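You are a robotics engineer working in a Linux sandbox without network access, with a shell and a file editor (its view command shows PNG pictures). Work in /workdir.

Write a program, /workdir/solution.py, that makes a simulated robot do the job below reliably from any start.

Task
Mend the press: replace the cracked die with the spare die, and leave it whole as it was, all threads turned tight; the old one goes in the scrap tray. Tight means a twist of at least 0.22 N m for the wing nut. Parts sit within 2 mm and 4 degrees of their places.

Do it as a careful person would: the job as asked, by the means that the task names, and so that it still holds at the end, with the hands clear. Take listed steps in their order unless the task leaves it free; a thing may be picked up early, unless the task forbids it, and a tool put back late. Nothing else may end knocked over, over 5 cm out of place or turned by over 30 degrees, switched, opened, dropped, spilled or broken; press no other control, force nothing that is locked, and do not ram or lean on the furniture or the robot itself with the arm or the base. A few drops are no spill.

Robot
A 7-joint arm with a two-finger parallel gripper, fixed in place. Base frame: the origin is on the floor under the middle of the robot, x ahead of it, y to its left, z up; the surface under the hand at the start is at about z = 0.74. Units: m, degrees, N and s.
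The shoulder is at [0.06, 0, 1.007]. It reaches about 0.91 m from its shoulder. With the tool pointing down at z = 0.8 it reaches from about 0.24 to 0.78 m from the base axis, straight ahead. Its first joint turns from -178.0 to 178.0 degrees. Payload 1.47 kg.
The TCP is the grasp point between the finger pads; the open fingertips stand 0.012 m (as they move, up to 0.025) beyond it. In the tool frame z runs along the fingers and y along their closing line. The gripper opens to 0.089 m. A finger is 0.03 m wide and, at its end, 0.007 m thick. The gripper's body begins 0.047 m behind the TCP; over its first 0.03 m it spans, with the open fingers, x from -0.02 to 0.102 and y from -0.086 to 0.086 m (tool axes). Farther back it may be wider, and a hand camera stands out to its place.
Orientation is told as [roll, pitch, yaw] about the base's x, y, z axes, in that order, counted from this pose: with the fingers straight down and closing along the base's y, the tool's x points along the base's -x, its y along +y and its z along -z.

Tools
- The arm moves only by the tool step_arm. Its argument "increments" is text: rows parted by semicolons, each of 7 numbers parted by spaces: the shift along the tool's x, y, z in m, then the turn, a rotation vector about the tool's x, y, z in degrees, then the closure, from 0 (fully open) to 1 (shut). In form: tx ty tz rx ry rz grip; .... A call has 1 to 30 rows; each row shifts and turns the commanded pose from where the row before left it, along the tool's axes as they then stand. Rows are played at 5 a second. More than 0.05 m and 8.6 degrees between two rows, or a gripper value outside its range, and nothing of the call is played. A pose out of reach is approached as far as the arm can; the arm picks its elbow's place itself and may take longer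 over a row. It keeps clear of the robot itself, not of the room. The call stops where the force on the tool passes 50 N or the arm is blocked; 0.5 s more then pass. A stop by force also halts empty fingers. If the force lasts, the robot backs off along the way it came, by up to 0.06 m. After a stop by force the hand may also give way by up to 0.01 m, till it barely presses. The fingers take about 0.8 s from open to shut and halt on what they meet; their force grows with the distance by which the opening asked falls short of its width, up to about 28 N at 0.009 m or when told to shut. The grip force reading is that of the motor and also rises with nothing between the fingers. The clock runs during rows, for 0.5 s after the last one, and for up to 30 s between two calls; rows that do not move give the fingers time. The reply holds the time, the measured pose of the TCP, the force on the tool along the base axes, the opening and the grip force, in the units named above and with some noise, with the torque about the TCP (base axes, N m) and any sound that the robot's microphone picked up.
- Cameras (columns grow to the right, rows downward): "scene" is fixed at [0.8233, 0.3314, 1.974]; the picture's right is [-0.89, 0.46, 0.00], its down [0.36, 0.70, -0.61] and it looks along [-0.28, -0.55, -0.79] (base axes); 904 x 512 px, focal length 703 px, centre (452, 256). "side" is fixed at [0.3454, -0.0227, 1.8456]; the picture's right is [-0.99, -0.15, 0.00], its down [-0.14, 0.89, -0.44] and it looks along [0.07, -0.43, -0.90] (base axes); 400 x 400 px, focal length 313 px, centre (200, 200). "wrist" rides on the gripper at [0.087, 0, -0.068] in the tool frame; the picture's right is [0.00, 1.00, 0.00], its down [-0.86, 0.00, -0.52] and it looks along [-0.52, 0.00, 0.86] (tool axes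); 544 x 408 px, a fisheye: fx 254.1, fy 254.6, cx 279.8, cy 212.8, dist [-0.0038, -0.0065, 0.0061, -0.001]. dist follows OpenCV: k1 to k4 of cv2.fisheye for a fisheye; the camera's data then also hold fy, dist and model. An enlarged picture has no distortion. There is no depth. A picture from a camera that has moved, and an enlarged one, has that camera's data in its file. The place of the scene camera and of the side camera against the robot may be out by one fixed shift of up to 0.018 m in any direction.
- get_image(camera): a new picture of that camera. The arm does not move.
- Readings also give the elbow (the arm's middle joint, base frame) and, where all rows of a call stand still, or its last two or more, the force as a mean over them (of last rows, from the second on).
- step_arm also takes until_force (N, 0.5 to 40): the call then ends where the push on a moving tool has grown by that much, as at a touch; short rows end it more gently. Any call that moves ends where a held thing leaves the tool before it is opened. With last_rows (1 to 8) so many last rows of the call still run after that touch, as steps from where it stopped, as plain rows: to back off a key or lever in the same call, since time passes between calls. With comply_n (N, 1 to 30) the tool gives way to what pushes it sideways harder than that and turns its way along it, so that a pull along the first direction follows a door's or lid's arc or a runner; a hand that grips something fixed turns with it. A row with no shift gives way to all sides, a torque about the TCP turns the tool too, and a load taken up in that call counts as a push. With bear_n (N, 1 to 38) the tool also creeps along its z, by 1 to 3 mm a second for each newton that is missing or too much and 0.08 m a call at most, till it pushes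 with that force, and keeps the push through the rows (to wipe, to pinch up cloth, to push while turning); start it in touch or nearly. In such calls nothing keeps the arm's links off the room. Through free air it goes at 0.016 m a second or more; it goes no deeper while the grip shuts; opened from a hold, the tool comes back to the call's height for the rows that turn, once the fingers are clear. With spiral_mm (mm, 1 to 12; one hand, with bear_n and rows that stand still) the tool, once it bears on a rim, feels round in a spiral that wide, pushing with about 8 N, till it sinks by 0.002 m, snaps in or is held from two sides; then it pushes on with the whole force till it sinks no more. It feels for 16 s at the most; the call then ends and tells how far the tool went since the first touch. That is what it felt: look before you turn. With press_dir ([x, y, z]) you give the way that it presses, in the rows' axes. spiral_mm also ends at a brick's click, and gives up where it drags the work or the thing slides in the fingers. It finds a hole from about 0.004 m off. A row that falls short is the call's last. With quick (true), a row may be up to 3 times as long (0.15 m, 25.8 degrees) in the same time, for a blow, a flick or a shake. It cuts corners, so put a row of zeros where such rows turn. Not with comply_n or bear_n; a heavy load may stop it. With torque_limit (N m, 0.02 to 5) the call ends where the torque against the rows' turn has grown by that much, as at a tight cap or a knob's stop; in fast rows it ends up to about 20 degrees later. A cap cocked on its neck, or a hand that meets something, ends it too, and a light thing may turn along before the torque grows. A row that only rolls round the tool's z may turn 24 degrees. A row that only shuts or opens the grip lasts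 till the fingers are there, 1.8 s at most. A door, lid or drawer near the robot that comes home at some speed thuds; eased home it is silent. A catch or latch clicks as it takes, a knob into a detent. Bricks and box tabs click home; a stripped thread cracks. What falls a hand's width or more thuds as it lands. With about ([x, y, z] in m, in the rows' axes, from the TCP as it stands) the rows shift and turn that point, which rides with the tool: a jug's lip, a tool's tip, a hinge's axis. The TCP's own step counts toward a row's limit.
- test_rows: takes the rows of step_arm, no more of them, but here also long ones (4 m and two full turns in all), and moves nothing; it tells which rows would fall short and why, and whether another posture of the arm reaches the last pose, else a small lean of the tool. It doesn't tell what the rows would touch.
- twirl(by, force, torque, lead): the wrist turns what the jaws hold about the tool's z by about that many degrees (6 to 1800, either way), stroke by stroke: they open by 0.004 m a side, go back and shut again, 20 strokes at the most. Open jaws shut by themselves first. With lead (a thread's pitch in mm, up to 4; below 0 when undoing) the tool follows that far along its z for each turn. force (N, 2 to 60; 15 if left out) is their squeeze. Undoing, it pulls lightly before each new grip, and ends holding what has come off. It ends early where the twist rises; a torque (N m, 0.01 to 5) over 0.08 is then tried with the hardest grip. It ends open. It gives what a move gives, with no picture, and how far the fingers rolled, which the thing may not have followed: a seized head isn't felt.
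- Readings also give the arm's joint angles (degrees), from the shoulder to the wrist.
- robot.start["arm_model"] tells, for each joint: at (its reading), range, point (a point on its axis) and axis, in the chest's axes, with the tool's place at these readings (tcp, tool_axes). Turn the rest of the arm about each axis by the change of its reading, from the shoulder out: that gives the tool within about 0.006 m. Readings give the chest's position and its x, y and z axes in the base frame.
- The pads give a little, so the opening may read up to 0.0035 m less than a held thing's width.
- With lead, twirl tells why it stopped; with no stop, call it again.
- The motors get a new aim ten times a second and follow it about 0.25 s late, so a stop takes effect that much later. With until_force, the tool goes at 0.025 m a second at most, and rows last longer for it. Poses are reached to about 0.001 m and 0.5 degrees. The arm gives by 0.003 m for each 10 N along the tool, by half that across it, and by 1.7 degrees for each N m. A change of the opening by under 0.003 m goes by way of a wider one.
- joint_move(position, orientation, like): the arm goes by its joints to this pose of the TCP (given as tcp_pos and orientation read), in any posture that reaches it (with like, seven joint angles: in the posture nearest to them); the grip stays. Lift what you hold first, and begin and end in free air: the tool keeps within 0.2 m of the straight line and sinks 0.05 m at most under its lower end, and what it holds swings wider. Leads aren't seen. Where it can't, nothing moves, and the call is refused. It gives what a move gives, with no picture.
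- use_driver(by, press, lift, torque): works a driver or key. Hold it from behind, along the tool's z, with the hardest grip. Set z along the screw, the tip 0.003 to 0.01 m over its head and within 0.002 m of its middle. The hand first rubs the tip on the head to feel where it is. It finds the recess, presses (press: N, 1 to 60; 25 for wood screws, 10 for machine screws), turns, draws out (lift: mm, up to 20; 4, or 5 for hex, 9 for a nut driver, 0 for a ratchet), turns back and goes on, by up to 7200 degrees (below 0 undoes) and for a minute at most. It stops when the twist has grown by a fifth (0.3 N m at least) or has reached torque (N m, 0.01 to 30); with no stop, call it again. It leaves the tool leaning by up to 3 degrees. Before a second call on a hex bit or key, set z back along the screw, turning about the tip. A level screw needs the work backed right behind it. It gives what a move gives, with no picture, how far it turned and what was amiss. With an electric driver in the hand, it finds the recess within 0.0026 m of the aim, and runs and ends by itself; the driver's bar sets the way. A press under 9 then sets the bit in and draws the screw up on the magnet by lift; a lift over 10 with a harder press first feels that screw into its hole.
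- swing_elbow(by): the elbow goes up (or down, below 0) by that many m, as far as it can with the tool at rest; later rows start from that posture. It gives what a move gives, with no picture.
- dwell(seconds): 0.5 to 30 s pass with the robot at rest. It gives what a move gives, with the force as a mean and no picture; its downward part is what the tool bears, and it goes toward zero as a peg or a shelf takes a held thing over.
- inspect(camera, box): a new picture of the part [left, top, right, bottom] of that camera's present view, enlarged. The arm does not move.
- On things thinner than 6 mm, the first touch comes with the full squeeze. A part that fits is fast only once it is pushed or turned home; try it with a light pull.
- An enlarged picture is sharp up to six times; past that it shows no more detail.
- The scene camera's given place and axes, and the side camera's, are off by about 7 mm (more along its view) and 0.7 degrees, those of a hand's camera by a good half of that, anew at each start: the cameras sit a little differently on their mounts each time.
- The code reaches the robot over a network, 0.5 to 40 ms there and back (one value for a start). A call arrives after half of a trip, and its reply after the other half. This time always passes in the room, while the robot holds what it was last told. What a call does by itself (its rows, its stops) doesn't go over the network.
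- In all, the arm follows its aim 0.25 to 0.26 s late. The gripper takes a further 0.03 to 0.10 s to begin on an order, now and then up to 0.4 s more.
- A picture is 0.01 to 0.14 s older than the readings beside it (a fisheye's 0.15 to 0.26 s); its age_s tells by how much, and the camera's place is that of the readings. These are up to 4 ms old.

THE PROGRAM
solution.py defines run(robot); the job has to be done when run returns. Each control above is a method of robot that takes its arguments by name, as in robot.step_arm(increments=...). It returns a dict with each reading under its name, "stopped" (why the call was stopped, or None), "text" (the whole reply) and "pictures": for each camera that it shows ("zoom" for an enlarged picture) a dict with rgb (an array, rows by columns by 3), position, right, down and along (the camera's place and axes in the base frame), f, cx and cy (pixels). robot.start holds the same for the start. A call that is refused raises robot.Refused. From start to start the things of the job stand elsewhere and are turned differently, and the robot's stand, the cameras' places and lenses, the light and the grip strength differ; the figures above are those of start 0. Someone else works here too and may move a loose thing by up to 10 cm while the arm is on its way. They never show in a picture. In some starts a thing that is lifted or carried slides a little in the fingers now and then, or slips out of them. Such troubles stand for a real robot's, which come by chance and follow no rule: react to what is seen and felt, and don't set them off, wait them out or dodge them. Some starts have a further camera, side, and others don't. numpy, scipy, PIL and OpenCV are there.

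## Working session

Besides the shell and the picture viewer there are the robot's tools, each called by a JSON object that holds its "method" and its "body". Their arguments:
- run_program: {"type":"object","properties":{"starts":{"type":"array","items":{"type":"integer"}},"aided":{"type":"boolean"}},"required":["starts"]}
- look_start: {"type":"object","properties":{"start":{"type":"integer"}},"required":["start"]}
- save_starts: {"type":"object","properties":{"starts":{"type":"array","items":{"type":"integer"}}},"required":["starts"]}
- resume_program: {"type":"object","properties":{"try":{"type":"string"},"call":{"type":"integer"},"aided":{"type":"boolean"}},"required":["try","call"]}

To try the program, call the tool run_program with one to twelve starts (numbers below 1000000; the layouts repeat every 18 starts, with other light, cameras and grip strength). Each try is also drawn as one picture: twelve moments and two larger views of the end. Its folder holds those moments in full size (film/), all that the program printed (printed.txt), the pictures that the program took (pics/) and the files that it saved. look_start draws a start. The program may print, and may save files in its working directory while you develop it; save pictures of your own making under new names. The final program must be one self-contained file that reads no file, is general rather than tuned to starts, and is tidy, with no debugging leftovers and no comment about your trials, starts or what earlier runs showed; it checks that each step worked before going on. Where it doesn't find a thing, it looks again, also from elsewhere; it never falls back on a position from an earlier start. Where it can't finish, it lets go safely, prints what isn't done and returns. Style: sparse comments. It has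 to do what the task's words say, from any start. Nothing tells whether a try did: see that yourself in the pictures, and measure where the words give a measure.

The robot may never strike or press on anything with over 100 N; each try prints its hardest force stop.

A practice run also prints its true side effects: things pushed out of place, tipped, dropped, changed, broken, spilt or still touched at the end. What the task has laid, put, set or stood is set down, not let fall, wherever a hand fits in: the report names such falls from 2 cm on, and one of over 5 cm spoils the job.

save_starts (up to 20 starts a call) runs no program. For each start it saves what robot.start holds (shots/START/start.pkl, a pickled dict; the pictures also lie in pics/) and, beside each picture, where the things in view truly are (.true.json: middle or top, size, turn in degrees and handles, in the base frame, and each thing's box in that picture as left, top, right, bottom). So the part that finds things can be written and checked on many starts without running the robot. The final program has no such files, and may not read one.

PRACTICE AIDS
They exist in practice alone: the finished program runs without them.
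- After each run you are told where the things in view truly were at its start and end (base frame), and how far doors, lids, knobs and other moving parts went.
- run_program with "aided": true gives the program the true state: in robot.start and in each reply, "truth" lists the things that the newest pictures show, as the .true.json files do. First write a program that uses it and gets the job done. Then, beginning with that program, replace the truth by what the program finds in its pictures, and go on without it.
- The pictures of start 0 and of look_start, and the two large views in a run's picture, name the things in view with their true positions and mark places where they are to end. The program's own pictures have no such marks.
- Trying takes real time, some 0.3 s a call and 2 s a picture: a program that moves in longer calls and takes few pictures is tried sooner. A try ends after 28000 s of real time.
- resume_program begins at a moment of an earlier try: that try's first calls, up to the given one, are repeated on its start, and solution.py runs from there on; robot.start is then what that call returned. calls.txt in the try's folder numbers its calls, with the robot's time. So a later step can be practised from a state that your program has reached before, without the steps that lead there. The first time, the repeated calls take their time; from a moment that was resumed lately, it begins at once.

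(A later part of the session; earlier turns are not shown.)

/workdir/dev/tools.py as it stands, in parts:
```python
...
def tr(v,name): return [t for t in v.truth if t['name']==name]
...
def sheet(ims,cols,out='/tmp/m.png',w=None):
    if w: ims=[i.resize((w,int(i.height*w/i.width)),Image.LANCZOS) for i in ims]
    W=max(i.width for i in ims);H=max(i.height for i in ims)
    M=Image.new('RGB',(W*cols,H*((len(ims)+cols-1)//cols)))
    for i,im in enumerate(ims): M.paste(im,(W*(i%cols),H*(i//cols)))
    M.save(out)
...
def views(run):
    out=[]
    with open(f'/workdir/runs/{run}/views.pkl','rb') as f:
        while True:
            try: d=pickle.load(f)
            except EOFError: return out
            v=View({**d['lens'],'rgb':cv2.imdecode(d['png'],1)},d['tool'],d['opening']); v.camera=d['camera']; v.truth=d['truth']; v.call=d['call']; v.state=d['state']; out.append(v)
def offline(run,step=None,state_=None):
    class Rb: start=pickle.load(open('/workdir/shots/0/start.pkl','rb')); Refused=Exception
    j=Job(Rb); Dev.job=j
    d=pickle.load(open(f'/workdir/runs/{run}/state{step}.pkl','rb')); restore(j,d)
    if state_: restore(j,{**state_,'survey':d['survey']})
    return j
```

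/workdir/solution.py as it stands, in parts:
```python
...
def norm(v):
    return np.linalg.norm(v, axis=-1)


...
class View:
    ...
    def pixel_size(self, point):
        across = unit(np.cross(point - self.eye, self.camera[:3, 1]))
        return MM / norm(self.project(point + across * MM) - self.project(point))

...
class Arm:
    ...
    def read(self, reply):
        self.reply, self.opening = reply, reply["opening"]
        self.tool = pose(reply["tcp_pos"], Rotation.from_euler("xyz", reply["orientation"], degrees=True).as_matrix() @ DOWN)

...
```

```bash
cd /workdir/dev; cat src/f_job.py; cat hooks.py build.py tools.py env.py lg.sh
```

```text
# ------------------------------------------------------------------ the job

FINGER_ROOM = 0.018
TWIST = 0.32


class Job(Cell):

    # Choosing grasps

    def grasps(self, part):
        """Ways to grip the part where it is, as (cost, tool pose, width)."""
        R = part.pose[:3, :3]
        for height, axis, width, depth in part.holds:
            contact = apply(part.pose, height * MM * Z)
            first = R[:, 0] if abs(R[2, 2]) > 0.98 else unit(np.cross(R[:, 2], Z))
            lines = [spin(a * R[:, 2]) @ first for a in np.arange(0, 360, 7.5)] if axis is None else [R @ axis, -R @ axis]
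            for line, tilt, share in product(lines, range(-60, 61, 15), (1, 0.5)):
                if abs(line[2]) < 0.1:
                    ahead = unit(np.cross(line, -Z))
                    axes = np.array([ahead, line, np.cross(ahead, line)]).T @ spin(tilt * Y)
                    tool = placed(contact, axes, (tip_length(width * MM) - share * depth * MM) * Z)
                    yield (tilt / 6) ** 2 + 40 * (1 - share), tool, width * MM

    def risk(self, tool, width, part):
        """What speaks against the hand being at this pose; infinite if it cannot be there."""
        q = self.arm.joints(tool)
        if q is None or self.arm.joints(shifted(tool, 0.04 * Z)) is None:
            return np.inf
        risk = (q[6] / 130) ** 2
        for opening in (width, width + FINGER_ROOM):
            hand = hand_shape(round(opening / MM), True)
            skin = apply(tool, hand.skin)
            if skin[:, 2].min() < self.table + 1.5 * MM:
                return np.inf
            for shape, T in self.others(part):
                if norm(level(T[:3, 3] - tool[:3, 3])) < 0.3:
                    points = apply(T, shape.skin)
                    room = hand.distance(apply(inv(tool), points))
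                    if min(room.min(), shape.distance(apply(inv(T), skin)).min()) < 1.5 * MM:
                        return np.inf
                    risk += max(0, 3 - room[points[:, 2] > skin[:, 2].min()].min(initial=1) / 0.005) ** 2
        return risk + 8 * self.unseen(skin[skin[:, 2] < self.table + 0.28]).mean()

    def choose(self, part, grasps, places):
        """The best grasp from which one of the places can be reached, with that place."""
        known = {}

        def risk(tool, width):
            key = (*np.round(tool[:3].ravel() * 200), width)
            if key not in known:
                known[key] = self.risk(tool, width, part)
            return known[key]

        options = []
        for (cost, tool, width), (extra, place) in product(grasps, places):
            there = tool if place is None else place @ inv(part.pose) @ tool
            if angle(there[:3, 2], -Z) < 62:
                options.append((cost + extra + (angle(there[:3, 2], -Z) / 6) ** 2, tool, width, place, there))
        best, choice = np.inf, None
        for cost, tool, width, place, there in sorted(options, key=lambda option: option[0]):
            if cost >= best:
                break
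            if part is not self.held:
                cost += risk(tool, width)
            if cost < best and cost + risk(there, width) < best:
                best, choice = cost + risk(there, width), (tool, width, place)
        return choice

    def seats(self, part):
        if part in self.nuts:
            return [(0, self.seat(part) @ pose(R=spin(yaw * Z))) for yaw in range(0, 360, 30)]
        return [(0 if i == 0 or part is self.spare else 10, T) for i, T in enumerate(part.turns(self.seat(part)))]

    def parking(self, part):
        return [(i / 2, pose(spot + part.foot * Z, spin(yaw * Z)))
                for i, spot in enumerate(self.free_spots(part, 8)) for yaw in range(0, 360, 30)]

    # Picking up and putting down

    def hover(self, tool, part, gap=0.025):
        """The tool pose lifted until the fingertips are clear of the part."""
        top = apply(part.pose, part.shape.skin)[:, 2].max()
        return shifted(tool, (top + gap + 0.025 - tool[2, 3]) * Z)

    def check_grip(self):
        if not -4 * MM < self.arm.opening - self.width < 2.5 * MM or self.arm.opening < 1.5 * MM:
            raise Trouble("the fingers do not hold what they should")

    def grip(self, part, places=((0, None),)):
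        """Close the fingers on the part. Returns the place that this grasp suits, if any."""
        arm = self.arm
        for _ in range(5):
            choice = self.choose(part, self.grasps(part), places) or self.choose(part, self.grasps(part), [(0, None)])
            if choice is None:
                raise Trouble(f"there is no way to grip the {part.name}")
            tool, self.width, place = choice
            arm.fingers(self.width + FINGER_ROOM)
            self.travel(self.hover(tool, part))
            before = part.pose
            if not self.sight(part):
                self.find(part, part.pose[:3, 3])
            elif norm(part.pose[:3, 3] - before[:3, 3]) < 0.004:
                break
        else:
            raise Trouble(f"the {part.name} does not stay put")
        tool = part.pose @ inv(before) @ tool
        arm.move(shifted(tool, (arm.aim[2, 3] - tool[2, 3]) * Z))
        if arm.feel(tool, 5, 0.005):
            raise Trouble(f"the fingers met something on the way to the {part.name}")
        arm.settle(tool, 0.4 * MM)
        arm.fingers(0)
        self.check_grip()
        self.held, self.in_hand = part, inv(arm.tool) @ part.pose
        self.in_hand[:3, 3] -= apply(self.in_hand, part.holds[0][0] * MM * Z)[1] * Y
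        return place

    def lift(self):
        arm, part = self.arm, self.held
        rise = part.entry + 0.01 if part in self.mounted else 0.02
        if arm.feel(shifted(arm.aim, rise * Z), 14, 0.004):
            raise Trouble(f"the {part.name} does not come up")
        if part in self.mounted:
            self.mounted.remove(part)
        self.check_grip()

    def carry(self, place, gap):
        """Bring the held part to a height over a place."""
        self.travel(shifted(place, gap * Z) @ inv(self.in_hand))
        self.check_grip()

    def release(self):
        arm, part = self.arm, self.held
        part.pose, self.held = arm.tool @ self.in_hand, None
        arm.fingers(self.width + FINGER_ROOM)
        arm.move(self.hover(arm.aim, part), 0.015, rest=1)

    def set_down(self, places):
        arm, part = self.arm, self.held
        part.pose = arm.tool @ self.in_hand
        choice = self.choose(part, [(0, arm.tool, self.width)], places)
        if choice is None:
            raise Trouble(f"there is no room to set the {part.name} down")
        place = choice[2]
        self.carry(place, 0.045)
        self.sight_held(self.look_at(part))
        if self.risk(place @ inv(self.in_hand), self.width, part) == np.inf:
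            place = placed(part.centre(place), part.pose[:3, :3], part.middle)
        arm.move(shifted(place, 0.012 * Z) @ inv(self.in_hand))
        touched = arm.feel(shifted(place, -0.008 * Z) @ inv(self.in_hand), 2.5)
        if not touched or (arm.tool @ self.in_hand)[2, 3] > place[2, 3] + 0.006:
            raise Trouble(f"the {part.name} did not meet the ground where it should")
        self.release()
        if not self.sight(part):
            raise Trouble(f"the {part.name} does not stand where it was put")

    def insert(self, place, short=0.0):
        """Lower the held part onto the press until it is within short of its seat."""
        arm, part = self.arm, self.held
        on_stand, gap = inv(self.stand.pose) @ place, part.entry
        self.carry(place, gap + 0.02)
        rings = [(0, 0), (0, 0)] + [(r, a) for r, n in ((0.5, 4), (0.9, 6)) for a in range(0, 360, 360 // n)]
        for i, (radius, way) in enumerate(rings):
            if i in (0, 1, 6):
                view = self.look_at(part, self.stand, margin=0)
                self.sight_held(view)
                if not self.sight(self.stand, view):
                    raise Trouble("the press is not seen")
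            place = self.stand.pose @ on_stand
            tool = shifted(place, radius * MM * spin(way * Z) @ arm.tool[:3, 0]) @ inv(self.in_hand)
            if i == 0 and self.risk(shifted(tool, short * Z), self.width, part) == np.inf:
                raise Trouble(f"the {part.name} has slid in the fingers")
            arm.move(shifted(tool, max(gap + 0.002, arm.aim[2, 3] - tool[2, 3]) * Z))
            arm.move(shifted(tool, (gap + 0.002) * Z), 0.01, rest=1)
            arm.settle(shifted(tool, (gap + 0.002) * Z))
            arm.feel(shifted(arm.aim, -(gap + 0.006) * Z), 3)
            self.check_grip()
            gap = arm.tool[2, 3] - tool[2, 3]
            if gap < short + 0.0015:
                return
            arm.move(shifted(arm.aim, 0.002 * Z), rest=1)
        raise Trouble(f"the {part.name} does not go in")

    # Threads

    def turn(self, degrees, pace=22.5, **options):
        """Turn the held nut along its thread; positive tightens."""
        arm, count = self.arm, int(np.ceil(abs(degrees) / pace))
        lead = 0 if "bear_n" in options else PITCH * degrees / 360
        stopped = arm.play([arm.row(lead / count * Z, degrees / count * Z)] * count, **options)
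        self.held.pose = arm.tool @ self.in_hand
        return stopped

    def wrist_angle(self):
        return self.arm.reply["joint angles"][6]

    def swing_back(self, degrees):
        """Let go of the wings and take them again half a turn further round."""
        arm, nut = self.arm, self.held
        self.held = None
        arm.set_fingers(self.width + FINGER_ROOM)
        rows = [arm.row(), arm.row(-0.012 * Z), arm.row()] + [arm.row(turn=degrees / 8 * Z)] * 8
        arm.play(rows + [arm.row(), arm.row(0.006 * Z), arm.row(0.006 * Z)])
        arm.set_fingers(0)
        arm.play([arm.row()])
        self.check_grip()
        self.held, nut.pose = nut, arm.tool @ self.in_hand

    def on_thread(self):
        """Pull lightly on the held nut."""
        arm = self.arm
        arm.play([arm.row(-0.004 * Z)] + [arm.row()] * 3)
        if arm.reply["mean force"][2] > -1.8:
            return False
        arm.play([arm.row(0.004 * Z)])
        return True

    def unscrew(self, nut):
        self.grip(nut)
        for _ in range(24):
            if self.wrist_angle() > -120:
                self.turn(-150 - self.wrist_angle())
                if nut.pose[2, 3] > self.seat(nut)[2, 3] + 0.005 and not self.on_thread():
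                    return
            self.swing_back(180)
        raise Trouble(f"the {nut.name} does not come off")

    def height(self, nut):
        return nut.pose[2, 3] - self.seat(nut)[2, 3]

    def start_thread(self):
        for _ in range(4):
            self.turn(150 - self.wrist_angle(), 15, bear_n=4)
            if self.on_thread():
                return
            self.arm.feel(shifted(self.arm.aim, -0.007 * Z), 2)
            self.swing_back(-180)
        raise Trouble(f"the {self.held.name} does not take the thread")

    def run_down(self, nut):
        """Turn the nut down until it is just short of the bridge."""
        self.release()
        self.mounted.append(nut)
        if not self.sight(nut, spread=(1, 1, 3, 0.3, 0.3, 8)):
            raise Trouble(f"the {nut.name} is not seen on its stud")
        left = 360 * (self.height(nut) - 0.4 * MM) / PITCH
        self.grip(nut)
        while left > 10:
            stroke = min(left, 150 - self.wrist_angle())
            if stroke > 10:
                if self.turn(stroke, torque_limit=0.2):
                    break
                left -= stroke
            if left > 10:
                self.swing_back(-180)
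        self.release()
        self.sight(nut, spread=(1, 1, 3, 0.3, 0.3, 8))

    def tighten(self, nut):
        arm = self.arm
        self.grip(nut)
        for _ in range(60):
            if self.wrist_angle() > 140:
                self.swing_back(-180)
            self.turn(10, 2.5, torque_limit=0.25)
            twist = []
            for _ in range(3):
                arm.rest()
                twist.append(arm.reply["moment"][2])
            print("twist", round(self.wrist_angle()), np.round(twist, 2), round(self.height(nut) / MM, 2))
            if np.mean(twist) > TWIST:
                break
        self.release()

    # Steps

    def take_off(self, part):
        if part in self.nuts:
            self.unscrew(part)
        else:
            self.grip(part)
        self.lift()
        self.set_down(self.parking(part))

    def scrap(self, part):
        self.grip(part)
        self.lift()
        self.set_down([(0, self.tray.pose @ pose((part.foot + 0.004) * Z, spin(yaw * Z))) for yaw in range(0, 360, 15)])

    def put_on(self, part):
        place = self.grip(part, self.seats(part))
        self.lift()
        if place is None:
            self.set_down(self.parking(part))
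            return self.put_on(part)
        if part in self.nuts:
            self.insert(place, 0.0075)
            self.start_thread()
            return self.run_down(part)
        self.insert(place)
        self.release()
        self.mounted.append(part)
        if not self.sight(part, spread=LOOSE):
            raise Trouble(f"the {part.name} is not seen on the press")

    def survey_table(self):
        self.find_press()
        for part in (self.tray, self.spare):
            self.find(part, self.stand.pose[:3, 3])

    def steps(self):
        return [(self.survey_table,), *[(self.take_off, part) for part in (*self.nuts, self.bridge, self.barrel)],
                (self.scrap, self.cracked), *[(self.put_on, part) for part in (self.spare, self.barrel, self.bridge, *self.nuts)],
                *[(self.tighten, nut) for nut in self.nuts * 2]]


def run(robot):
    job = Job(robot)
    for step, *parts in job.steps():
        step(*parts)


# ===== DEV HOOKS =====
import pickle, time, traceback, base64, zlib, io
np.set_printoptions(precision=2, suppress=True, linewidth=200)
LOG = open('log.txt', 'w', buffering=1)
class Dev: truth = []; calls = 0; t = 0; job = None; npic = 0; score = []
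def log(*a): print(f'[{Dev.calls} {Dev.t:.0f}]', *a, file=LOG)
class Spy:
    def __init__(s, r): s.r, s.start, s.Refused = r, r.start, r.Refused
    def __getattr__(s, name):
        def call(**k):
            Dev.calls += 1
            try: rep = getattr(s.r, name)(**k)
            except s.r.Refused as e: log('REFUSED', name, k, e); raise
            Dev.t = rep.get('t', Dev.t)
            if rep.get('truth') is not None: Dev.truth = rep['truth']
            if 'tcp_pos' in rep and name not in ('get_image', 'inspect'):
                o = {a: b for a, b in k.items() if a not in ('increments', 'like')}
                snd = rep['text'].split('1.0]]')[-1].strip().replace('\n', ' ')
                log('   .', name[:5], k.get('increments', '').count(';') + 1, o or '', rep['tcp_pos'], rep['orientation'], 'F', rep.get('mean force', rep['contact_force']), 'M', rep['moment'], 'op', rep['opening'], 'j', rep['joint angles'][2], rep['joint angles'][6], 'STOP ' + rep['stopped'] if rep['stopped'] else '', snd[-120:] if 'sound' in snd or 'heard' in snd else '')
                j = Dev.job
                if j and j.held and rep.get('truth'):
                    t = true_of(j.held, np.array(rep['tcp_pos']))
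                    if t:
                        R = Rotation.from_euler('xyz', rep['orientation'], degrees=True).as_matrix() @ DOWN
                        e = R.T @ (np.array(t['centre']) - rep['tcp_pos']) - apply(j.in_hand, j.held.middle)
                        if norm(e) > 0.002: log('      SLID', j.held.name, e * 1000, t['centre'], t['tilt'])
            return rep
        return call
NAMES = {'press': 'press stand', 'barrel': 'brass barrel', 'bridge': 'press bridge', 'first wing nut': 'wing nut', 'second wing nut': 'wing nut'}
def true_of(part, near):
    ts = [t for t in Dev.truth if t['name'] == NAMES.get(part.name, part.name) and 'centre' in t]
    return min(ts, key=lambda t: norm(np.array(t['centre']) - near), default=None)
def versus(part):
    if part.pose is None: return 'none'
    c = part.centre(); t = true_of(part, c); s = f'{c * 1000} yaw {heading(part.pose[:3, 0]):.1f} tilt {angle(part.pose[:3, 2], Z):.1f}'
    if t: s += f" | err {(c - t['centre']) * 1000} yaw {wrap(heading(part.pose[:3, 0]) - t['yaw'], part.symmetry or 360):.1f} truetilt {t['tilt']}"
    return s
def watch(cls, name, after=None, before=None):
    f = getattr(cls, name)
    def g(self, *a, **k):
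        if before: before(self, *a, **k)
        t0 = time.process_time(); n = len(Dev.score); r = f(self, *a, **k)
        if after: log(name, *after(self, r, *a, **k), f'({time.process_time() - t0:.1f}s)', np.array(Dev.score[n:][:8]))
        return r
    setattr(cls, name, g)
_fit = fit
def fit(*a, **k):
    r = _fit(*a, **k); Dev.score.append(r[1]); return r
_look = Arm.look
def look(self, points=None):
    v = _look(self, points); j = Dev.job
    with open('views.pkl', 'ab') as f:
        pickle.dump(dict(call=Dev.calls, lens={k: x for k, x in v.lens.items() if k != 'rgb'}, png=cv2.imencode('.png', v.rgb)[1], tool=v.tool, camera=v.camera, opening=v.opening, truth=Dev.truth, state=state(j, False)), f)
    return v
Arm.look = look
watch(Cell, 'sight', lambda s, r, p, *a, **k: (p.name, r, versus(p)))
watch(Cell, 'sight_held', lambda s, r, v: (s.held.name, versus(s.held), 'inhand', s.in_hand[:3, 3] * 1000, s.in_hand[:3, 2] * 57.3))
watch(Cell, 'find', lambda s, r, p, *a: (p.name, versus(p)))
watch(Cell, 'likely_places', lambda s, r, p, *a: (p.name, len(r), [(round(float(x), 2), np.round(T[:2, 3], 3).tolist()) for x, T in r[:3]]))
watch(Cell, 'calibrate', lambda s, r, *a: (r, versus(s.stand), 'mount', (inv(s.arm.nominal_mount) @ s.arm.mount)[:3, 3] * 1000, rotvec((inv(s.arm.nominal_mount) @ s.arm.mount)[:3, :3])))
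watch(Cell, 'green_spots', lambda s, r, *a: (r,))
watch(Job, 'choose', lambda s, r, p, *a: (p.name, None if r is None else (round(heading(r[0][:3, 0])), round(angle(r[0][:3, 2], -Z)), None if r[2] is None else (r[2][:3, 3], round(heading(r[2][:3, 0]))))))
watch(Arm, 'settle', lambda s, r, g, *a: ((s.tool[:3, 3] - g[:3, 3]) * 1000, rotvec(s.tool[:3, :3] @ g[:3, :3].T)))
def state(j, full=True):
    d = dict(poses=[p.pose for p in j.parts], mounted=[j.parts.index(p) for p in j.mounted], held=j.held and j.parts.index(j.held), in_hand=j.in_hand, wood=j.wood, table=j.table, width=getattr(j, 'width', 0),
             arm={k: getattr(j.arm, k) for k in ('aim', 'closure', 'mount', 'nominal_mount', 'model')})
    if full:
        d['survey'] = [({k: x for k, x in v.lens.items() if k != 'rgb'}, cv2.imencode('.jpg', v.rgb, [cv2.IMWRITE_JPEG_QUALITY, 90])[1], v.tool, v.camera, v.opening, cv2.imencode('.png', np.uint8(m))[1]) for v, m in j.survey]
    return d
def restore(j, d):
    for p, T in zip(j.parts, d['poses']): p.pose = T
    j.mounted = [j.parts[i] for i in d['mounted']]; j.held = d['held'] and j.parts[d['held']]
    j.in_hand, j.wood, j.table, j.width = d['in_hand'], d['wood'], d['table'], d['width']
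    for k, x in d['arm'].items(): setattr(j.arm, k, x)
    j.survey = []
    for lens, jpg, tool, cam, op, m in d.get('survey', []):
        v = View({**lens, 'rgb': cv2.imdecode(jpg, 1)}, tool, op); v.camera = cam; j.survey.append((v, cv2.imdecode(m, 0) > 0))
RESUME = None
ONLY = None
def dev_steps(job): return job.steps()
def run(robot):
    spy = Spy(robot); first = 0
    if RESUME:
        d = pickle.loads(zlib.decompress(base64.b85decode(RESUME))); first = d['step']; Dev.calls = d['calls']
        spy.start = {**robot.start, 'arm_model': d['arm']['model'], 'pictures': {'wrist': {**d['survey'][0][0], 'rgb': np.zeros((408, 544, 3), np.uint8)}}}
    job = Dev.job = Job(spy)
    if RESUME: restore(job, d)
    try:
        for i, (step, *parts) in list(enumerate(dev_steps(job)))[first:ONLY]:
            pickle.dump({**state(job), 'step': i, 'calls': Dev.calls}, open(f'state{i}.pkl', 'wb'))
            log('=====', i, step.__name__, *[p.name for p in parts])
            step(*parts)
        print('done', Dev.calls, Dev.t)
    except Exception as e:
        log(traceback.format_exc()); print('FAILED step', i, repr(e)[:200], Dev.calls, Dev.t)
# usage: build.py [final] [only=N] [resume=runs/x/stateK.pkl] [extra=file.py]
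import sys,glob,pickle,zlib,base64
o=dict(a.split('=') if '=' in a else (a,1) for a in sys.argv[1:])
s=''.join(open('/workdir/dev/src/'+f).read().strip('\n')+'\n\n\n' for f in ['a_geom.py','b_parts.py','b_hand.py','c_vis.py','d_arm.py','e_cell.py','f_job.py']).rstrip('\n')+'\n'
if 'final' not in o:
    s+=open('/workdir/dev/hooks.py').read()
    if 'only' in o: s+=f"ONLY = {o['only']}\n"
    if 'resume' in o:
        b=open(o['resume'],'rb').read(); print('resume at call',pickle.loads(b)['calls']); s+=f"RESUME = {base64.b85encode(zlib.compress(b))!r}\n"
    if 'extra' in o: s+=open(o['extra']).read()
open(o.get('out','/workdir/solution.py'),'w').write(s); compile(s,'s','exec')
import pickle, json, glob, os
from PIL import Image, ImageDraw
NOMR=np.array([[0,1,0],[-0.8556,0,-0.5178],[-0.5178,0,0.8556]]).T
NOM=pose([0.0866,0,-0.0674],NOMR)
def ortho(R):
    u,_,v=np.linalg.svd(R); return u@v
NOM[:3,:3]=ortho(NOMR)
def load(f,mount=None):
    d=pickle.load(open(f,'rb')); pic=d['pic']; l=d['last']
    C=ortho(np.array([pic[k] for k in ('right','down','along')]).T)
    tool=pose(l['tcp_pos'],C@NOM[:3,:3].T)
    v=View(pic,tool,l['opening']); v.given=v.camera; v.camera=tool@(NOM if mount is None else mount); v.truth=d['truth']; v.name=f
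    return v
def tr(v,name): return [t for t in v.truth if t['name']==name]
def overlay(v,items,k=2,others=(),reach=None,crop=None):
    im=Image.fromarray(v.rgb).resize((v.rgb.shape[1]*k,v.rgb.shape[0]*k),Image.BICUBIC); dr=ImageDraw.Draw(im)
    for shape,T in items:
        P,t=v.edges(shape,T,others)
        if not len(P): continue
        px,n=v.trace(P,t,T); off,cl=v.match(px,n,2)
        for p,o,c in zip((px+0.5)*k-0.5,off,cl):
            col=(0,255,255) if c>0.3 and abs(o)<1 else (255,0,255) if c>0.3 else (0,0,255)
            dr.ellipse([p[0]-1,p[1]-1,p[0]+1,p[1]+1],fill=col)
    return im.crop([c*k for c in crop]) if crop else im
def sheet(ims,cols,out='/tmp/m.png',w=None):
    if w: ims=[i.resize((w,int(i.height*w/i.width)),Image.LANCZOS) for i in ims]
    W=max(i.width for i in ims);H=max(i.height for i in ims)
    M=Image.new('RGB',(W*cols,H*((len(ims)+cols-1)//cols)))
    for i,im in enumerate(ims): M.paste(im,(W*(i%cols),H*(i//cols)))
    M.save(out)
np.set_printoptions(precision=2,suppress=True,linewidth=160)
def views(run):
    out=[]
    with open(f'/workdir/runs/{run}/views.pkl','rb') as f:
        while True:
            try: d=pickle.load(f)
            except EOFError: return out
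            v=View({**d['lens'],'rgb':cv2.imdecode(d['png'],1)},d['tool'],d['opening']); v.camera=d['camera']; v.truth=d['truth']; v.call=d['call']; v.state=d['state']; out.append(v)
def offline(run,step=None,state_=None):
    class Rb: start=pickle.load(open('/workdir/shots/0/start.pkl','rb')); Refused=Exception
    j=Job(Rb); Dev.job=j
    d=pickle.load(open(f'/workdir/runs/{run}/state{step}.pkl','rb')); restore(j,d)
    if state_: restore(j,{**state_,'survey':d['survey']})
    return j
import subprocess,os,time
subprocess.run(['python3','/workdir/dev/build.py','out=/tmp/dev_sol.py']); os.chdir('/tmp')
exec(compile(open('/tmp/dev_sol.py').read(),'/tmp/dev_sol.py','exec')); exec(open('/workdir/dev/tools.py').read())
def log(*a): print(*a)
#!/bin/bash
# lg.sh run [from] [to] : short log; with from/to shows every call
if [ -z "$2" ]; then grep -v '   \. \|likely_places\|green_spots' /workdir/runs/$1/log.txt | cut -c1-220
else awk -v a=$2 -v b=$3 '{n=substr($1,2)+0} n>=a&&n<=b' /workdir/runs/$1/log.txt | sed "s/{'position'[^}]*}//" | cut -c1-240; fi
```

```bash
cd /workdir; ls runs | tail -12; dev/lg.sh $(ls runs | grep 019 | grep 25) ; dev/lg.sh $(ls runs | grep 019 | grep 25) 28 110 | cut -c1-200
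```

```text
017_start21
017_start23
017_start25
017_start28
017_start30
018_start18
018_start25
018_start30
018_start32
019_start18
019_start25
019_start32
[0 0] ===== 0 survey_table
[15 18] calibrate True [525.05  45.06 836.73] yaw 90.3 tilt 0.0 | err [0.05 0.06 0.73] yaw 0.3 truetilt 0 mount [0.58 3.63 0.36] [ 0.2   0.25 -0.28] (1.2s) [0.61 0.72]
[19 52] find scrap tray [ 520.53 -174.75  755.83] yaw 0.2 tilt 0.0 | err [0.53 0.25 0.83] yaw 0.2 truetilt 0 (34.1s) [0.63 0.44 0.43 0.4  0.39]
[23 65] find spare die [442.45 239.54 752.18] yaw 35.8 tilt 0.0 | err [0.45 0.54 1.18] yaw -0.2 truetilt 0 (5.8s) [0.86 0.72 0.85 0.72 0.47]
[23 65] ===== 1 take_off first wing nut
[23 65] choose first wing nut (-90, 0, None) (0.0s) []
[27 71] sight first wing nut True [524.82 -15.18 929.95] yaw 90.5 tilt 0.0 | err [-0.18 -0.18  0.95] yaw 0.5 truetilt 0 (0.3s) [0.56 0.55 0.56 0.56 0.33 0.33]
[35 80] settle [-0.51 -0.23 -0.3 ] [ 0.21 -0.18  0.16] (0.0s) []
[40 91]       SLID first wing nut [0.61 0.22 2.25] [0.525, -0.015, 0.93] 0
[43 98]       SLID first wing nut [ 0.09 -0.02  2.05] [0.525, -0.015, 0.931] 0
[46 105]       SLID first wing nut [-0.58  0.15  2.85] [0.525, -0.015, 0.931] 0
[49 112]       SLID first wing nut [-0.28  0.16  3.15] [0.525, -0.015, 0.932] 0
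[50 114]       SLID first wing nut [-0.19  0.22  3.15] [0.525, -0.015, 0.932] 0
[51 114]       SLID first wing nut [-0.19  0.22  3.15] [0.525, -0.015, 0.932] 0
[54 122]       SLID first wing nut [ 0.64 -0.06  2.55] [0.525, -0.015, 0.933] 0
[55 123]       SLID first wing nut [ 0.72 -0.03  2.55] [0.525, -0.015, 0.933] 0
[56 124]       SLID first wing nut [ 0.72 -0.03  2.55] [0.525, -0.015, 0.933] 0
[59 132]       SLID first wing nut [ 0.67 -0.11  3.75] [0.525, -0.015, 0.933] 0
[60 133]       SLID first wing nut [ 0.67 -0.06  3.75] [0.525, -0.015, 0.933] 0
[61 134]       SLID first wing nut [ 0.76 -0.05  3.75] [0.525, -0.015, 0.933] 0
[64 141]       SLID first wing nut [0.24 0.29 3.25] [0.525, -0.015, 0.934] 0
[65 142]       SLID first wing nut [0.24 0.29 3.25] [0.525, -0.015, 0.934] 0
[66 143]       SLID first wing nut [0.19 0.26 3.25] [0.525, -0.015, 0.934] 0
[69 151]       SLID first wing nut [-0.01  0.31  3.25] [0.525, -0.015, 0.935] 0
[70 152]       SLID first wing nut [0.02 0.26 3.35] [0.525, -0.015, 0.935] 0
[71 153]       SLID first wing nut [0.02 0.26 3.35] [0.525, -0.015, 0.935] 0
[74 160]       SLID first wing nut [0.81 0.14 3.85] [0.525, -0.015, 0.935] 0
[75 162]       SLID first wing nut [0.75 0.2  3.85] [0.525, -0.015, 0.935] 0
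[76 163]       SLID first wing nut [0.81 0.14 3.85] [0.525, -0.015, 0.935] 0
[79 170]       SLID first wing nut [0.59 0.11 3.95] [0.525, -0.015, 0.936] 0
[80 172]       SLID first wing nut [0.62 0.03 3.95] [0.525, -0.015, 0.936] 0
[81 172]       SLID first wing nut [ 0.59 -0.03  3.95] [0.525, -0.015, 0.936] 0
[84 179]       SLID first wing nut [1.18 0.49 5.25] [0.525, -0.015, 0.936] 0
[85 181]       SLID first wing nut [ 0.77 -0.55  5.05] [0.525, -0.016, 0.94] 0
[86 182]       SLID first wing nut [1.11 0.18 4.65] [0.525, -0.015, 0.963] 0
[86 182] choose first wing nut (148, 0, (array([0.37, 0.05, 0.74]), 180)) (0.3s) []
[87 184]       SLID first wing nut [0.11 0.09 5.25] [0.526, -0.014, 1.021] 0
[88 188]       SLID first wing nut [0.28 0.27 5.55] [0.365, 0.045, 1.017] 0
[89 190]       SLID first wing nut [ 0.81 -0.19  5.05] [0.365, 0.045, 0.792] 0
[90 190] sight_held first wing nut [348.81  45.03 794.59] yaw 180.0 tilt 5.6 | err [-16.19   0.03   2.59] yaw -0.0 truetilt 0 inhand [-17.26  -0.11  41.11] [  5.93  -0.08 -56.99] (0.3s) [0.44 0.46 0.58 0.5  0.56 0.52]
[91 192]       SLID first wing nut [15.67  0.    3.  ] [0.381, 0.045, 0.762] 6
[92 194]       SLID first wing nut [16.53 -0.3   2.49] [0.382, 0.045, 0.752] 6
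[95 196] sight first wing nut False [365.31  44.81 752.8 ] yaw 179.9 tilt 0.2 | err [-17.69  -0.19   1.8 ] yaw -0.1 truetilt 0 (0.3s) [0.06 0.25 0.14 0.17 0.07 0.11]
[95 196] Traceback (most recent call last):
  File "solution.py", line 1248, in run
    step(*parts)
    ~~~~^^^^^^^^
  File "solution.py", line 1117, in take_off
    self.set_down(self.parking(part))
    ~~~~~~~~~~~~~^^^^^^^^^^^^^^^^^^^^
  File "solution.py", line 989, in set_down
    raise Trouble(f"the {part.name} does not stand where it was put")
<run_path>.Trouble: the first wing nut does not stand where it was put

[28 72]    . step_ 1  [0.525, -0.0146, 0.991] [0.0, 0.0, 90.3] F [-0.2, 0.4, -0.6] M [-0.02, -0.01, 0.02] op 0.0216 j 2.6 87.8  
[29 74]    . step_ 7 {'until_force': 5} [0.5248, -0.0146, 0.9592] [0.1, 0.0, 90.3] F [0.5, -0.4, 0.2] M [0.01, -0.01, 0.01] op 0.0216 j 2.6 87.9  
[30 75]    . step_ 2  [0.5248, -0.016, 0.9596] [0.1, 0.0, 90.8] F [0.4, 0.0, -0.8] M [0.01, -0.05, 0.05] op 0.0216 j 2.5 87.2  
[31 76]    . step_ 2  [0.5249, -0.0146, 0.9581] [0.0, 0.0, 90.8] F [1.0, 0.1, -0.2] M [-0.01, 0.0, 0.04] op 0.0216 j 2.5 87.4  
[32 77]    . step_ 2  [0.525, -0.0149, 0.9594] [0.0, 0.0, 90.3] F [0.7, -0.2, 0.6] M [-0.01, 0.0, 0.03] op 0.0216 j 2.5 87.9  
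[33 78]    . step_ 2  [0.5241, -0.0154, 0.9582] [0.0, 0.0, 90.3] F [0.5, 0.2, 0.2] M [0.0, 0.02, -0.02] op 0.0216 j 2.5 87.8  
[34 79]    . step_ 2  [0.5244, -0.0153, 0.9587] [-0.2, -0.2, 90.7] F [0.2, -0.2, -0.5] M [0.02, 0.0, 0.0] op 0.0216 j 2.4 87.2  
[35 80]    . step_ 2  [0.5243, -0.0154, 0.9585] [-0.2, -0.2, 90.7] F [-0.9, -0.3, -0.1] M [-0.03, -0.01, 0.02] op 0.0216 j 2.4 87.2  
[35 80] settle [-0.51 -0.23 -0.3 ] [ 0.21 -0.18  0.16] (0.0s) []
[36 82]    . step_ 2  [0.5251, -0.0158, 0.9581] [0.2, 0.2, 90.4] F [-0.42, -0.76, -0.17] M [0.01, 0.0, -0.17] op 0.004 j 2.5 87.9  
[37 84]    . step_ 11  [0.524, -0.0145, 0.9589] [0.0, 0.0, -31.3] F [-1.7, 1.5, -0.3] M [0.1, 0.12, -0.05] op 0.004 j 1.3 -150.6  
[38 88]    . step_ 14  [0.5253, -0.0143, 0.9597] [0.1, 0.1, 148.6] F [0.1, -0.3, -0.4] M [-0.01, 0.0, 0.01] op 0.0224 j 2.2 29.8  
[39 89]    . step_ 1  [0.525, -0.0148, 0.9596] [0.2, 0.1, 148.6] F [-0.76, -0.25, 0.09] M [0.0, 0.01, -0.02] op 0.004 j 2.1 29.8  
[40 91]    . step_ 8  [0.5248, -0.0151, 0.9604] [0.0, 0.0, -31.5] F [-2.5, 1.0, 2.3] M [0.04, 0.18, -0.03] op 0.004 j 1.2 -150.4  
[40 91]       SLID first wing nut [0.61 0.22 2.25] [0.525, -0.015, 0.93] 0
[41 95]    . step_ 14  [0.5246, -0.0153, 0.9607] [0.2, 0.0, 148.5] F [0.8, 0.0, 0.1] M [0.03, 0.01, 0.02] op 0.0218 j 2.1 29.8  
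[42 96]    . step_ 1  [0.5255, -0.0152, 0.9606] [0.1, 0.1, 148.5] F [1.48, 0.4, 0.0] M [0.0, -0.01, -0.01] op 0.0042 j 2.1 29.8  
[43 98]    . step_ 8  [0.5245, -0.0147, 0.9612] [0.1, 0.1, -31.6] F [-2.0, 1.6, 0.5] M [0.0, -0.04, -0.02] op 0.0042 j 1.1 -150.4  
[43 98]       SLID first wing nut [ 0.09 -0.02  2.05] [0.525, -0.015, 0.931] 0
[44 102]    . step_ 14  [0.5263, -0.0155, 0.9616] [0.0, 0.1, 148.2] F [0.1, -0.5, 0.5] M [0.01, 0.0, 0.03] op 0.0221 j 2.2 30.0  
[45 103]    . step_ 1  [0.5261, -0.0158, 0.9615] [0.0, 0.2, 148.2] F [0.11, -0.29, 0.4] M [-0.01, 0.01, 0.01] op 0.0041 j 2.2 30.0  
[46 105]    . step_ 8  [0.5239, -0.0144, 0.962] [-0.1, 0.1, -31.5] F [-4.9, 1.9, 2.2] M [0.09, 0.09, -0.03] op 0.0041 j 1.3 -150.3  
[46 105]       SLID first wing nut [-0.58  0.15  2.85] [0.525, -0.015, 0.931] 0
[47 109]    . step_ 14  [0.5258, -0.0158, 0.9616] [0.2, 0.2, 148.4] F [0.4, 0.1, -0.3] M [-0.01, 0.0, -0.01] op 0.022 j 2.1 29.9  
[48 110]    . step_ 1  [0.5257, -0.0155, 0.9626] [0.1, 0.2, 148.4] F [0.15, 0.41, -0.05] M [0.0, 0.02, 0.03] op 0.0042 j 2.1 29.9  
[49 112]    . step_ 8  [0.5242, -0.0146, 0.9633] [-0.1, 0.2, -31.5] F [-4.8, 2.2, 0.0] M [0.04, 0.04, -0.06] op 0.0042 j 1.2 -150.3  
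[49 112]       SLID first wing nut [-0.28  0.16  3.15] [0.525, -0.015, 0.932] 0
[50 114]    . step_ 4  [0.5243, -0.0146, 0.9633] [-0.3, 0.2, -31.5] F [-3.23, 1.69, -4.8] M [-0.06, -0.09, 0.02] op 0.0042 j 1.2 -150.2  
[50 114]       SLID first wing nut [-0.19  0.22  3.15] [0.525, -0.015, 0.932] 0
[51 114]    . step_ 1  [0.5243, -0.0146, 0.9633] [-0.3, 0.2, -31.5] F [-6.5, 1.1, 1.3] M [-0.01, 0.1, -0.04] op 0.0042 j 1.2 -150.2  
[51 114]       SLID first wing nut [-0.19  0.22  3.15] [0.525, -0.015, 0.932] 0
[52 118]    . step_ 14  [0.5251, -0.0152, 0.9632] [0.1, 0.1, 148.2] F [0.0, 0.0, -0.1] M [0.02, -0.01, 0.0] op 0.0221 j 2.3 30.1  
[53 120]    . step_ 1  [0.5252, -0.015, 0.9631] [0.1, 0.1, 148.2] F [-0.04, 0.33, 0.03] M [0.01, -0.01, -0.04] op 0.0041 j 2.3 30.1  
[54 122]    . step_ 9  [0.5249, -0.0149, 0.9637] [0.1, -0.1, -31.7] F [-0.8, -1.0, -1.1] M [0.12, 0.18, 0.0] op 0.0041 j 1.0 -150.2  
[54 122]       SLID first wing nut [ 0.64 -0.06  2.55] [0.525, -0.015, 0.933] 0
[55 123]    . step_ 4  [0.525, -0.015, 0.9637] [0.1, 0.0, -31.8] F [0.22, 1.68, -8.7] M [0.03, -0.02, 0.0] op 0.0041 j 1.0 -150.2  
[55 123]       SLID first wing nut [ 0.72 -0.03  2.55] [0.525, -0.015, 0.933] 0
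[56 124]    . step_ 1  [0.525, -0.015, 0.9637] [0.1, 0.0, -31.8] F [-4.4, 2.6, 0.5] M [0.04, 0.06, -0.01] op 0.0041 j 1.0 -150.2  
[56 124]       SLID first wing nut [ 0.72 -0.03  2.55] [0.525, -0.015, 0.933] 0
[57 128]    . step_ 14  [0.5253, -0.0149, 0.9641] [0.2, 0.0, 148.2] F [-0.6, -0.2, -1.2] M [0.01, 0.0, 0.01] op 0.0222 j 2.2 30.2  
[58 130]    . step_ 1  [0.5252, -0.0151, 0.9642] [0.3, 0.0, 148.2] F [-0.5, -0.18, 0.17] M [-0.02, 0.0, 0.01] op 0.0041 j 2.2 30.2  
[59 132]    . step_ 9  [0.525, -0.0149, 0.9649] [0.1, 0.0, -31.5] F [0.0, 0.9, -0.3] M [0.0, -0.02, -0.03] op 0.0041 j 0.8 -150.4  
[59 132]       SLID first wing nut [ 0.67 -0.11  3.75] [0.525, -0.015, 0.933] 0
[60 133]    . step_ 4  [0.525, -0.0149, 0.9649] [0.0, 0.0, -31.6] F [3.49, -0.04, -6.83] M [-0.06, -0.16, -0.04] op 0.0041 j 0.8 -150.3  
[60 133]       SLID first wing nut [ 0.67 -0.06  3.75] [0.525, -0.015, 0.933] 0
[61 134]    . step_ 1  [0.5251, -0.0149, 0.9649] [-0.1, 0.0, -31.6] F [-1.4, -1.4, -1.8] M [-0.01, 0.01, -0.01] op 0.0041 j 0.8 -150.2  
[61 134]       SLID first wing nut [ 0.76 -0.05  3.75] [0.525, -0.015, 0.933] 0
[62 138]    . step_ 14  [0.5256, -0.0154, 0.9643] [0.1, 0.2, 148.3] F [-0.3, 0.0, -0.2] M [-0.01, 0.01, 0.02] op 0.0221 j 1.9 29.9  
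[63 139]    . step_ 1  [0.5254, -0.0152, 0.9648] [0.1, 0.1, 148.3] F [0.03, -0.01, -0.08] M [0.01, -0.02, 0.01] op 0.0039 j 1.9 29.9  
[64 141]    . step_ 8  [0.5245, -0.015, 0.9654] [0.0, 0.1, -31.5] F [-5.1, 1.8, 1.6] M [-0.07, -0.06, -0.02] op 0.0039 j 0.7 -150.3  
[64 141]       SLID first wing nut [0.24 0.29 3.25] [0.525, -0.015, 0.934] 0
[65 142]    . step_ 4  [0.5245, -0.015, 0.9654] [0.0, 0.1, -31.6] F [-0.42, 2.3, -8.33] M [0.04, -0.03, 0.0] op 0.0039 j 0.7 -150.3  
[65 142]       SLID first wing nut [0.24 0.29 3.25] [0.525, -0.015, 0.934] 0
[66 143]    . step_ 1  [0.5245, -0.0149, 0.9654] [-0.1, 0.1, -31.6] F [-4.9, 2.5, -2.6] M [0.07, 0.1, 0.02] op 0.0039 j 0.7 -150.3  
[66 143]       SLID first wing nut [0.19 0.26 3.25] [0.525, -0.015, 0.934] 0
[67 148]    . step_ 14  [0.5257, -0.0151, 0.9658] [0.0, 0.3, 148.4] F [0.5, -0.5, -0.6] M [0.03, 0.02, 0.01] op 0.0222 j 1.8 29.8  
[68 149]    . step_ 1  [0.5256, -0.0152, 0.9659] [0.0, 0.3, 148.4] F [-0.38, -0.36, 0.19] M [0.0, 0.02, 0.01] op 0.0041 j 1.8 29.8  
[69 151]    . step_ 8  [0.5242, -0.0149, 0.9664] [0.1, 0.0, -31.8] F [-1.4, 2.2, 1.1] M [0.15, 0.14, -0.01] op 0.0041 j 0.5 -150.2  
[69 151]       SLID first wing nut [-0.01  0.31  3.25] [0.525, -0.015, 0.935] 0
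[70 152]    . step_ 4  [0.5243, -0.0149, 0.9665] [0.1, 0.1, -31.8] F [0.55, 1.99, -7.77] M [0.02, -0.04, 0.0] op 0.0041 j 0.5 -150.2  
[70 152]       SLID first wing nut [0.02 0.26 3.35] [0.525, -0.015, 0.935] 0
[71 153]    . step_ 1  [0.5243, -0.0149, 0.9665] [0.1, 0.1, -31.8] F [-2.6, 2.7, 0.4] M [0.02, 0.06, -0.01] op 0.0041 j 0.5 -150.2  
[71 153]       SLID first wing nut [0.02 0.26 3.35] [0.525, -0.015, 0.935] 0
[72 157]    . step_ 14  [0.5247, -0.0158, 0.9666] [0.2, 0.1, 148.1] F [0.6, -1.0, 1.2] M [-0.01, 0.01, -0.01] op 0.0222 j 1.7 30.1  
[73 158]    . step_ 1  [0.525, -0.0153, 0.9665] [0.1, 0.1, 148.2] F [0.78, 0.9, -0.26] M [0.04, -0.02, 0.04] op 0.0038 j 1.8 30.1  
[74 160]    . step_ 9  [0.5251, -0.015, 0.967] [-0.3, 0.0, -31.9] F [-2.0, -0.9, 0.8] M [-0.03, 0.03, 0.01] op 0.0038 j 0.4 -149.7  
[74 160]       SLID first wing nut [0.81 0.14 3.85] [0.525, -0.015, 0.935] 0
[75 162]    . step_ 4  [0.5251, -0.015, 0.967] [-0.4, 0.1, -32.0] F [-0.21, -2.14, -10.96] M [-0.07, -0.04, 0.02] op 0.0038 j 0.5 -149.5  
[75 162]       SLID first wing nut [0.75 0.2  3.85] [0.525, -0.015, 0.935] 0
[76 163]    . step_ 1  [0.5251, -0.015, 0.967] [-0.3, 0.0, -32.0] F [-2.5, -0.4, -6.4] M [-0.06, 0.07, -0.02] op 0.0038 j 0.5 -149.6  
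[76 163]       SLID first wing nut [0.81 0.14 3.85] [0.525, -0.015, 0.935] 0
[77 167]    . step_ 14  [0.5256, -0.0149, 0.9674] [0.0, 0.2, 148.2] F [-0.5, 0.3, 0.9] M [0.03, -0.01, -0.02] op 0.0221 j 1.7 30.0  
[78 168]    . step_ 1  [0.5254, -0.0153, 0.9672] [0.1, 0.2, 148.2] F [-0.24, -0.38, 0.07] M [-0.05, 0.02, 0.04] op 0.0039 j 1.7 30.0  
[79 170]    . step_ 8  [0.5249, -0.0149, 0.9681] [-0.2, 0.0, -31.7] F [-0.8, -1.1, -1.3] M [0.05, 0.18, -0.03] op 0.0039 j 0.3 -150.0  
[79 170]       SLID first wing nut [0.59 0.11 3.95] [0.525, -0.015, 0.936] 0
[80 172]    . step_ 4  [0.525, -0.0148, 0.9681] [-0.3, 0.0, -31.8] F [-0.11, -2.25, -8.65] M [0.0, 0.09, 0.02] op 0.0039 j 0.3 -149.8  
[80 172]       SLID first wing nut [0.62 0.03 3.95] [0.525, -0.015, 0.936] 0
[81 172]    . step_ 1  [0.5249, -0.0148, 0.9681] [-0.1, -0.1, -31.8] F [-2.5, -0.2, 0.3] M [0.04, 0.18, 0.03] op 0.0039 j 0.3 -149.9  
[81 172]       SLID first wing nut [ 0.59 -0.03  3.95] [0.525, -0.015, 0.936] 0
[82 176]    . step_ 14  [0.525, -0.0157, 0.9682] [0.2, 0.0, 148.2] F [0.3, 0.4, 0.0] M [-0.01, 0.02, 0.05] op 0.0219 j 1.6 30.0  
[83 177]    . step_ 1  [0.5249, -0.0153, 0.969] [0.2, 0.0, 148.3] F [0.32, 0.55, -0.31] M [0.04, -0.05, 0.04] op 0.0036 j 1.7 30.0  
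[84 179]    . step_ 8  [0.5251, -0.0156, 0.9694] [0.0, -0.1, -31.6] F [-0.5, 0.9, -0.4] M [-0.02, 0.02, 0.03] op 0.0036 j 0.3 -150.2  
[84 179]       SLID first wing nut [1.18 0.49 5.25] [0.525, -0.015, 0.936] 0
[85 181]    . step_ 4  [0.5253, -0.0155, 0.9732] [0.0, -0.1, -31.8] F [0.13, -0.11, -0.11] M [-0.01, 0.03, 0.02] op 0.0036 j 0.3 -150.1  
[85 181]       SLID first wing nut [ 0.77 -0.55  5.05] [0.525, -0.016, 0.94] 0
[86 182]    . step_ 6 {'until_force': 14} [0.5252, -0.0153, 0.9958] [0.0, -0.1, -31.8] F [0.4, -0.4, 0.5] M [-0.01, 0.01, 0.01] op 0.0036 j 0.3 -150.0  
[86 182]       SLID first wing nut [1.11 0.18 4.65] [0.525, -0.015, 0.963] 0
[86 182] choose first wing nut (148, 0, (array([0.37, 0.05, 0.74]), 180)) (0.3s) []
[87 184]    . step_ 2  [0.5254, -0.0137, 1.0544] [0.0, -0.1, -31.8] F [-0.1, -0.3, -0.5] M [-0.01, 0.02, 0.0] op 0.0036 j 0.3 -149.9  
[87 184]       SLID first wing nut [0.11 0.09 5.25] [0.526, -0.014, 1.021] 0
[88 188]    . joint 1  [0.3655, 0.0453, 1.0507] [0.1, -0.1, -179.9] F [-1.0, -0.1, -0.9] M [-0.01, 0.02, -0.05] op 0.0036 j 0.4 8.2  
[88 188]       SLID first wing nut [0.28 0.27 5.55] [0.365, 0.045, 1.017] 0
[89 190]    . step_ 9  [0.3648, 0.0449, 0.8252] [0.2, 0.2, 179.7] F [0.4, 0.2, -1.2] M [-0.01, 0.02, 0.02] op 0.0036 j 1.1 8.7  
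[89 190]       SLID first wing nut [ 0.81 -0.19  5.05] [0.365, 0.045, 0.792] 0
[90 190] sight_held first wing nut [348.81  45.03 794.59] yaw 180.0 tilt 5.6 | err [-16.19   0.03   2.59] yaw -0.0 truetilt 0 inhand [-17.26  -0.11  41.11] [  5.93  -0.08 -56.99] (0.3s) [0.44 0.46 0.5
[91 192]    . step_ 2  [0.3781, 0.0449, 0.7954] [0.0, 5.8, 179.6] F [0.4, 0.3, -0.4] M [0.02, 0.03, -0.05] op 0.0036 j 1.8 10.2  
[91 192]       SLID first wing nut [15.67  0.    3.  ] [0.381, 0.045, 0.762] 6
[92 194]    . step_ 11 {'until_force': 2.5} [0.3783, 0.0446, 0.7848] [0.0, 5.8, 179.6] F [0.7, -0.7, -0.9] M [0.03, 0.02, 0.0] op 0.0036 j 1.8 10.4 STOP stopped in row 8: the force on the tool changed
[92 194]       SLID first wing nut [16.53 -0.3   2.49] [0.382, 0.045, 0.752] 6
[93 195]    . step_ 2  [0.3782, 0.0446, 0.7848] [0.0, 5.8, 179.6] F [0.18, 0.17, 0.29] M [0.0, 0.02, 0.01] op 0.0219 j 1.8 10.4  
[94 196]    . step_ 3  [0.3773, 0.0451, 0.8132] [0.0, 5.8, 179.6] F [-0.5, -0.6, 0.0] M [-0.04, 0.02, 0.03] op 0.0219 j 1.7 9.8  
[95 196] sight first wing nut False [365.31  44.81 752.8 ] yaw 179.9 tilt 0.2 | err [-17.69  -0.19   1.8 ] yaw -0.1 truetilt 0 (0.3s) [0.06 0.25 0.14 0.17 0.07 0.11]
[95 196] Traceback (most recent call last):
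```

```bash
cd /workdir; ls runs/019_start25 runs/019_start25/pics | head -40; sed -n 36,52p runs/019_start25/calls.txt | cut -c1-400
```

```text
runs/019_start25:
calls.txt
film
film.png
log.txt
pics
printed.txt
solution.py
state0.pkl
state1.pkl
views.pkl

runs/019_start25/pics:
000_scene.json
000_scene.png
000_side.json
000_side.png
000_wrist.json
000_wrist.png
003_wrist.json
003_wrist.png
007_wrist.json
007_wrist.png
008_zoom.json
008_zoom.png
012_wrist.json
012_wrist.png
013_zoom.json
013_zoom.png
016_wrist.json
016_wrist.png
017_zoom.json
017_zoom.png
021_wrist.json
021_wrist.png
022_zoom.json
022_zoom.png
027_wrist.json
027_wrist.png
028_zoom.json
36 81.5 s step_arm
37 84.3 s step_arm
38 87.8 s step_arm
39 89.0 s step_arm
40 91.1 s step_arm
41 94.7 s step_arm
42 95.8 s step_arm
43 98.0 s step_arm
44 101.5 s step_arm
45 102.7 s step_arm
46 104.8 s step_arm
47 109.0 s step_arm
48 110.1 s step_arm
49 112.3 s step_arm
50 113.6 s step_arm
51 114.4 s step_arm
52 118.3 s step_arm
```

```bash
cd /workdir; cat > /tmp/x_round.py <<'EOF'
def run(robot):
    import numpy as np
    def go(row, n=30):
        r = robot.step_arm(increments='; '.join([row]*n)); return np.array(r['tcp_pos']), np.array(r['orientation'])
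    p, o = go('0 0 0 0 0 0 0', 2)
    for row, reps in (('0 0 0.00004 0 0 0 0', 5), ('0 0 0.00006 0 0 0 0', 5), ('0 0 -0.000149 0 0 0 0', 3), ('0 0 0 0 0 0.04 0', 4), ('0 0 0 0 0 0.06 0', 4), ('0 0 0 0 0 0.014 0', 6)):
        for _ in range(reps): p2, o2 = go(row)
        print(row, reps, np.round((p2-p)*1000, 1), np.round(o2-o, 2)); p, o = p2, o2
EOF
cp /tmp/x_round.py solution.py
cat > /tmp/t.py <<'EOF'
exec(open('/workdir/dev/env.py').read())
vs=views('019_start25'); print([(v.call,v.rgb.shape) for v in vs])
j=offline('019_start25',1)
ims=[]
for v in vs:
    if v.call in (27,28,90,95):
        t=min(tr(v,'wing nut'),key=lambda t:norm(np.array(t['centre'])-v.tool[:3,3]))
        print(v.call,t, v.pixel_size(np.array(t['centre'])))
        ims.append(Image.fromarray(v.rgb))
sheet(ims,3)
EOF
python3 /tmp/t.py
```

```text
[(3, (408, 544, 3)), (6, (408, 544, 3)), (7, (544, 544, 3)), (10, (408, 544, 3)), (11, (544, 544, 3)), (14, (408, 544, 3)), (15, (544, 544, 3)), (18, (408, 544, 3)), (19, (544, 544, 3)), (22, (408, 544, 3)), (23, (544, 544, 3)), (27, (544, 544, 3)), (90, (544, 544, 3)), (95, (544, 544, 3))]
27 {'name': 'wing nut', 'centre': [0.525, -0.015, 0.929], 'size': [0.039, 0.018, 0.022], 'yaw': -90.0, 'tilt': 0, 'foot_top_z': [0.918, 0.939]} 0.00011526277139534759
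90 {'name': 'wing nut', 'centre': [0.365, 0.045, 0.792], 'size': [0.039, 0.018, 0.022], 'yaw': 180.0, 'tilt': 0, 'foot_top_z': [0.781, 0.803]} 0.00011168515396803499
95 {'name': 'wing nut', 'centre': [0.383, 0.045, 0.751], 'size': [0.039, 0.018, 0.022], 'yaw': 180.0, 'tilt': 0, 'foot_top_z': [0.74, 0.762]} 0.0001189724596953288
```

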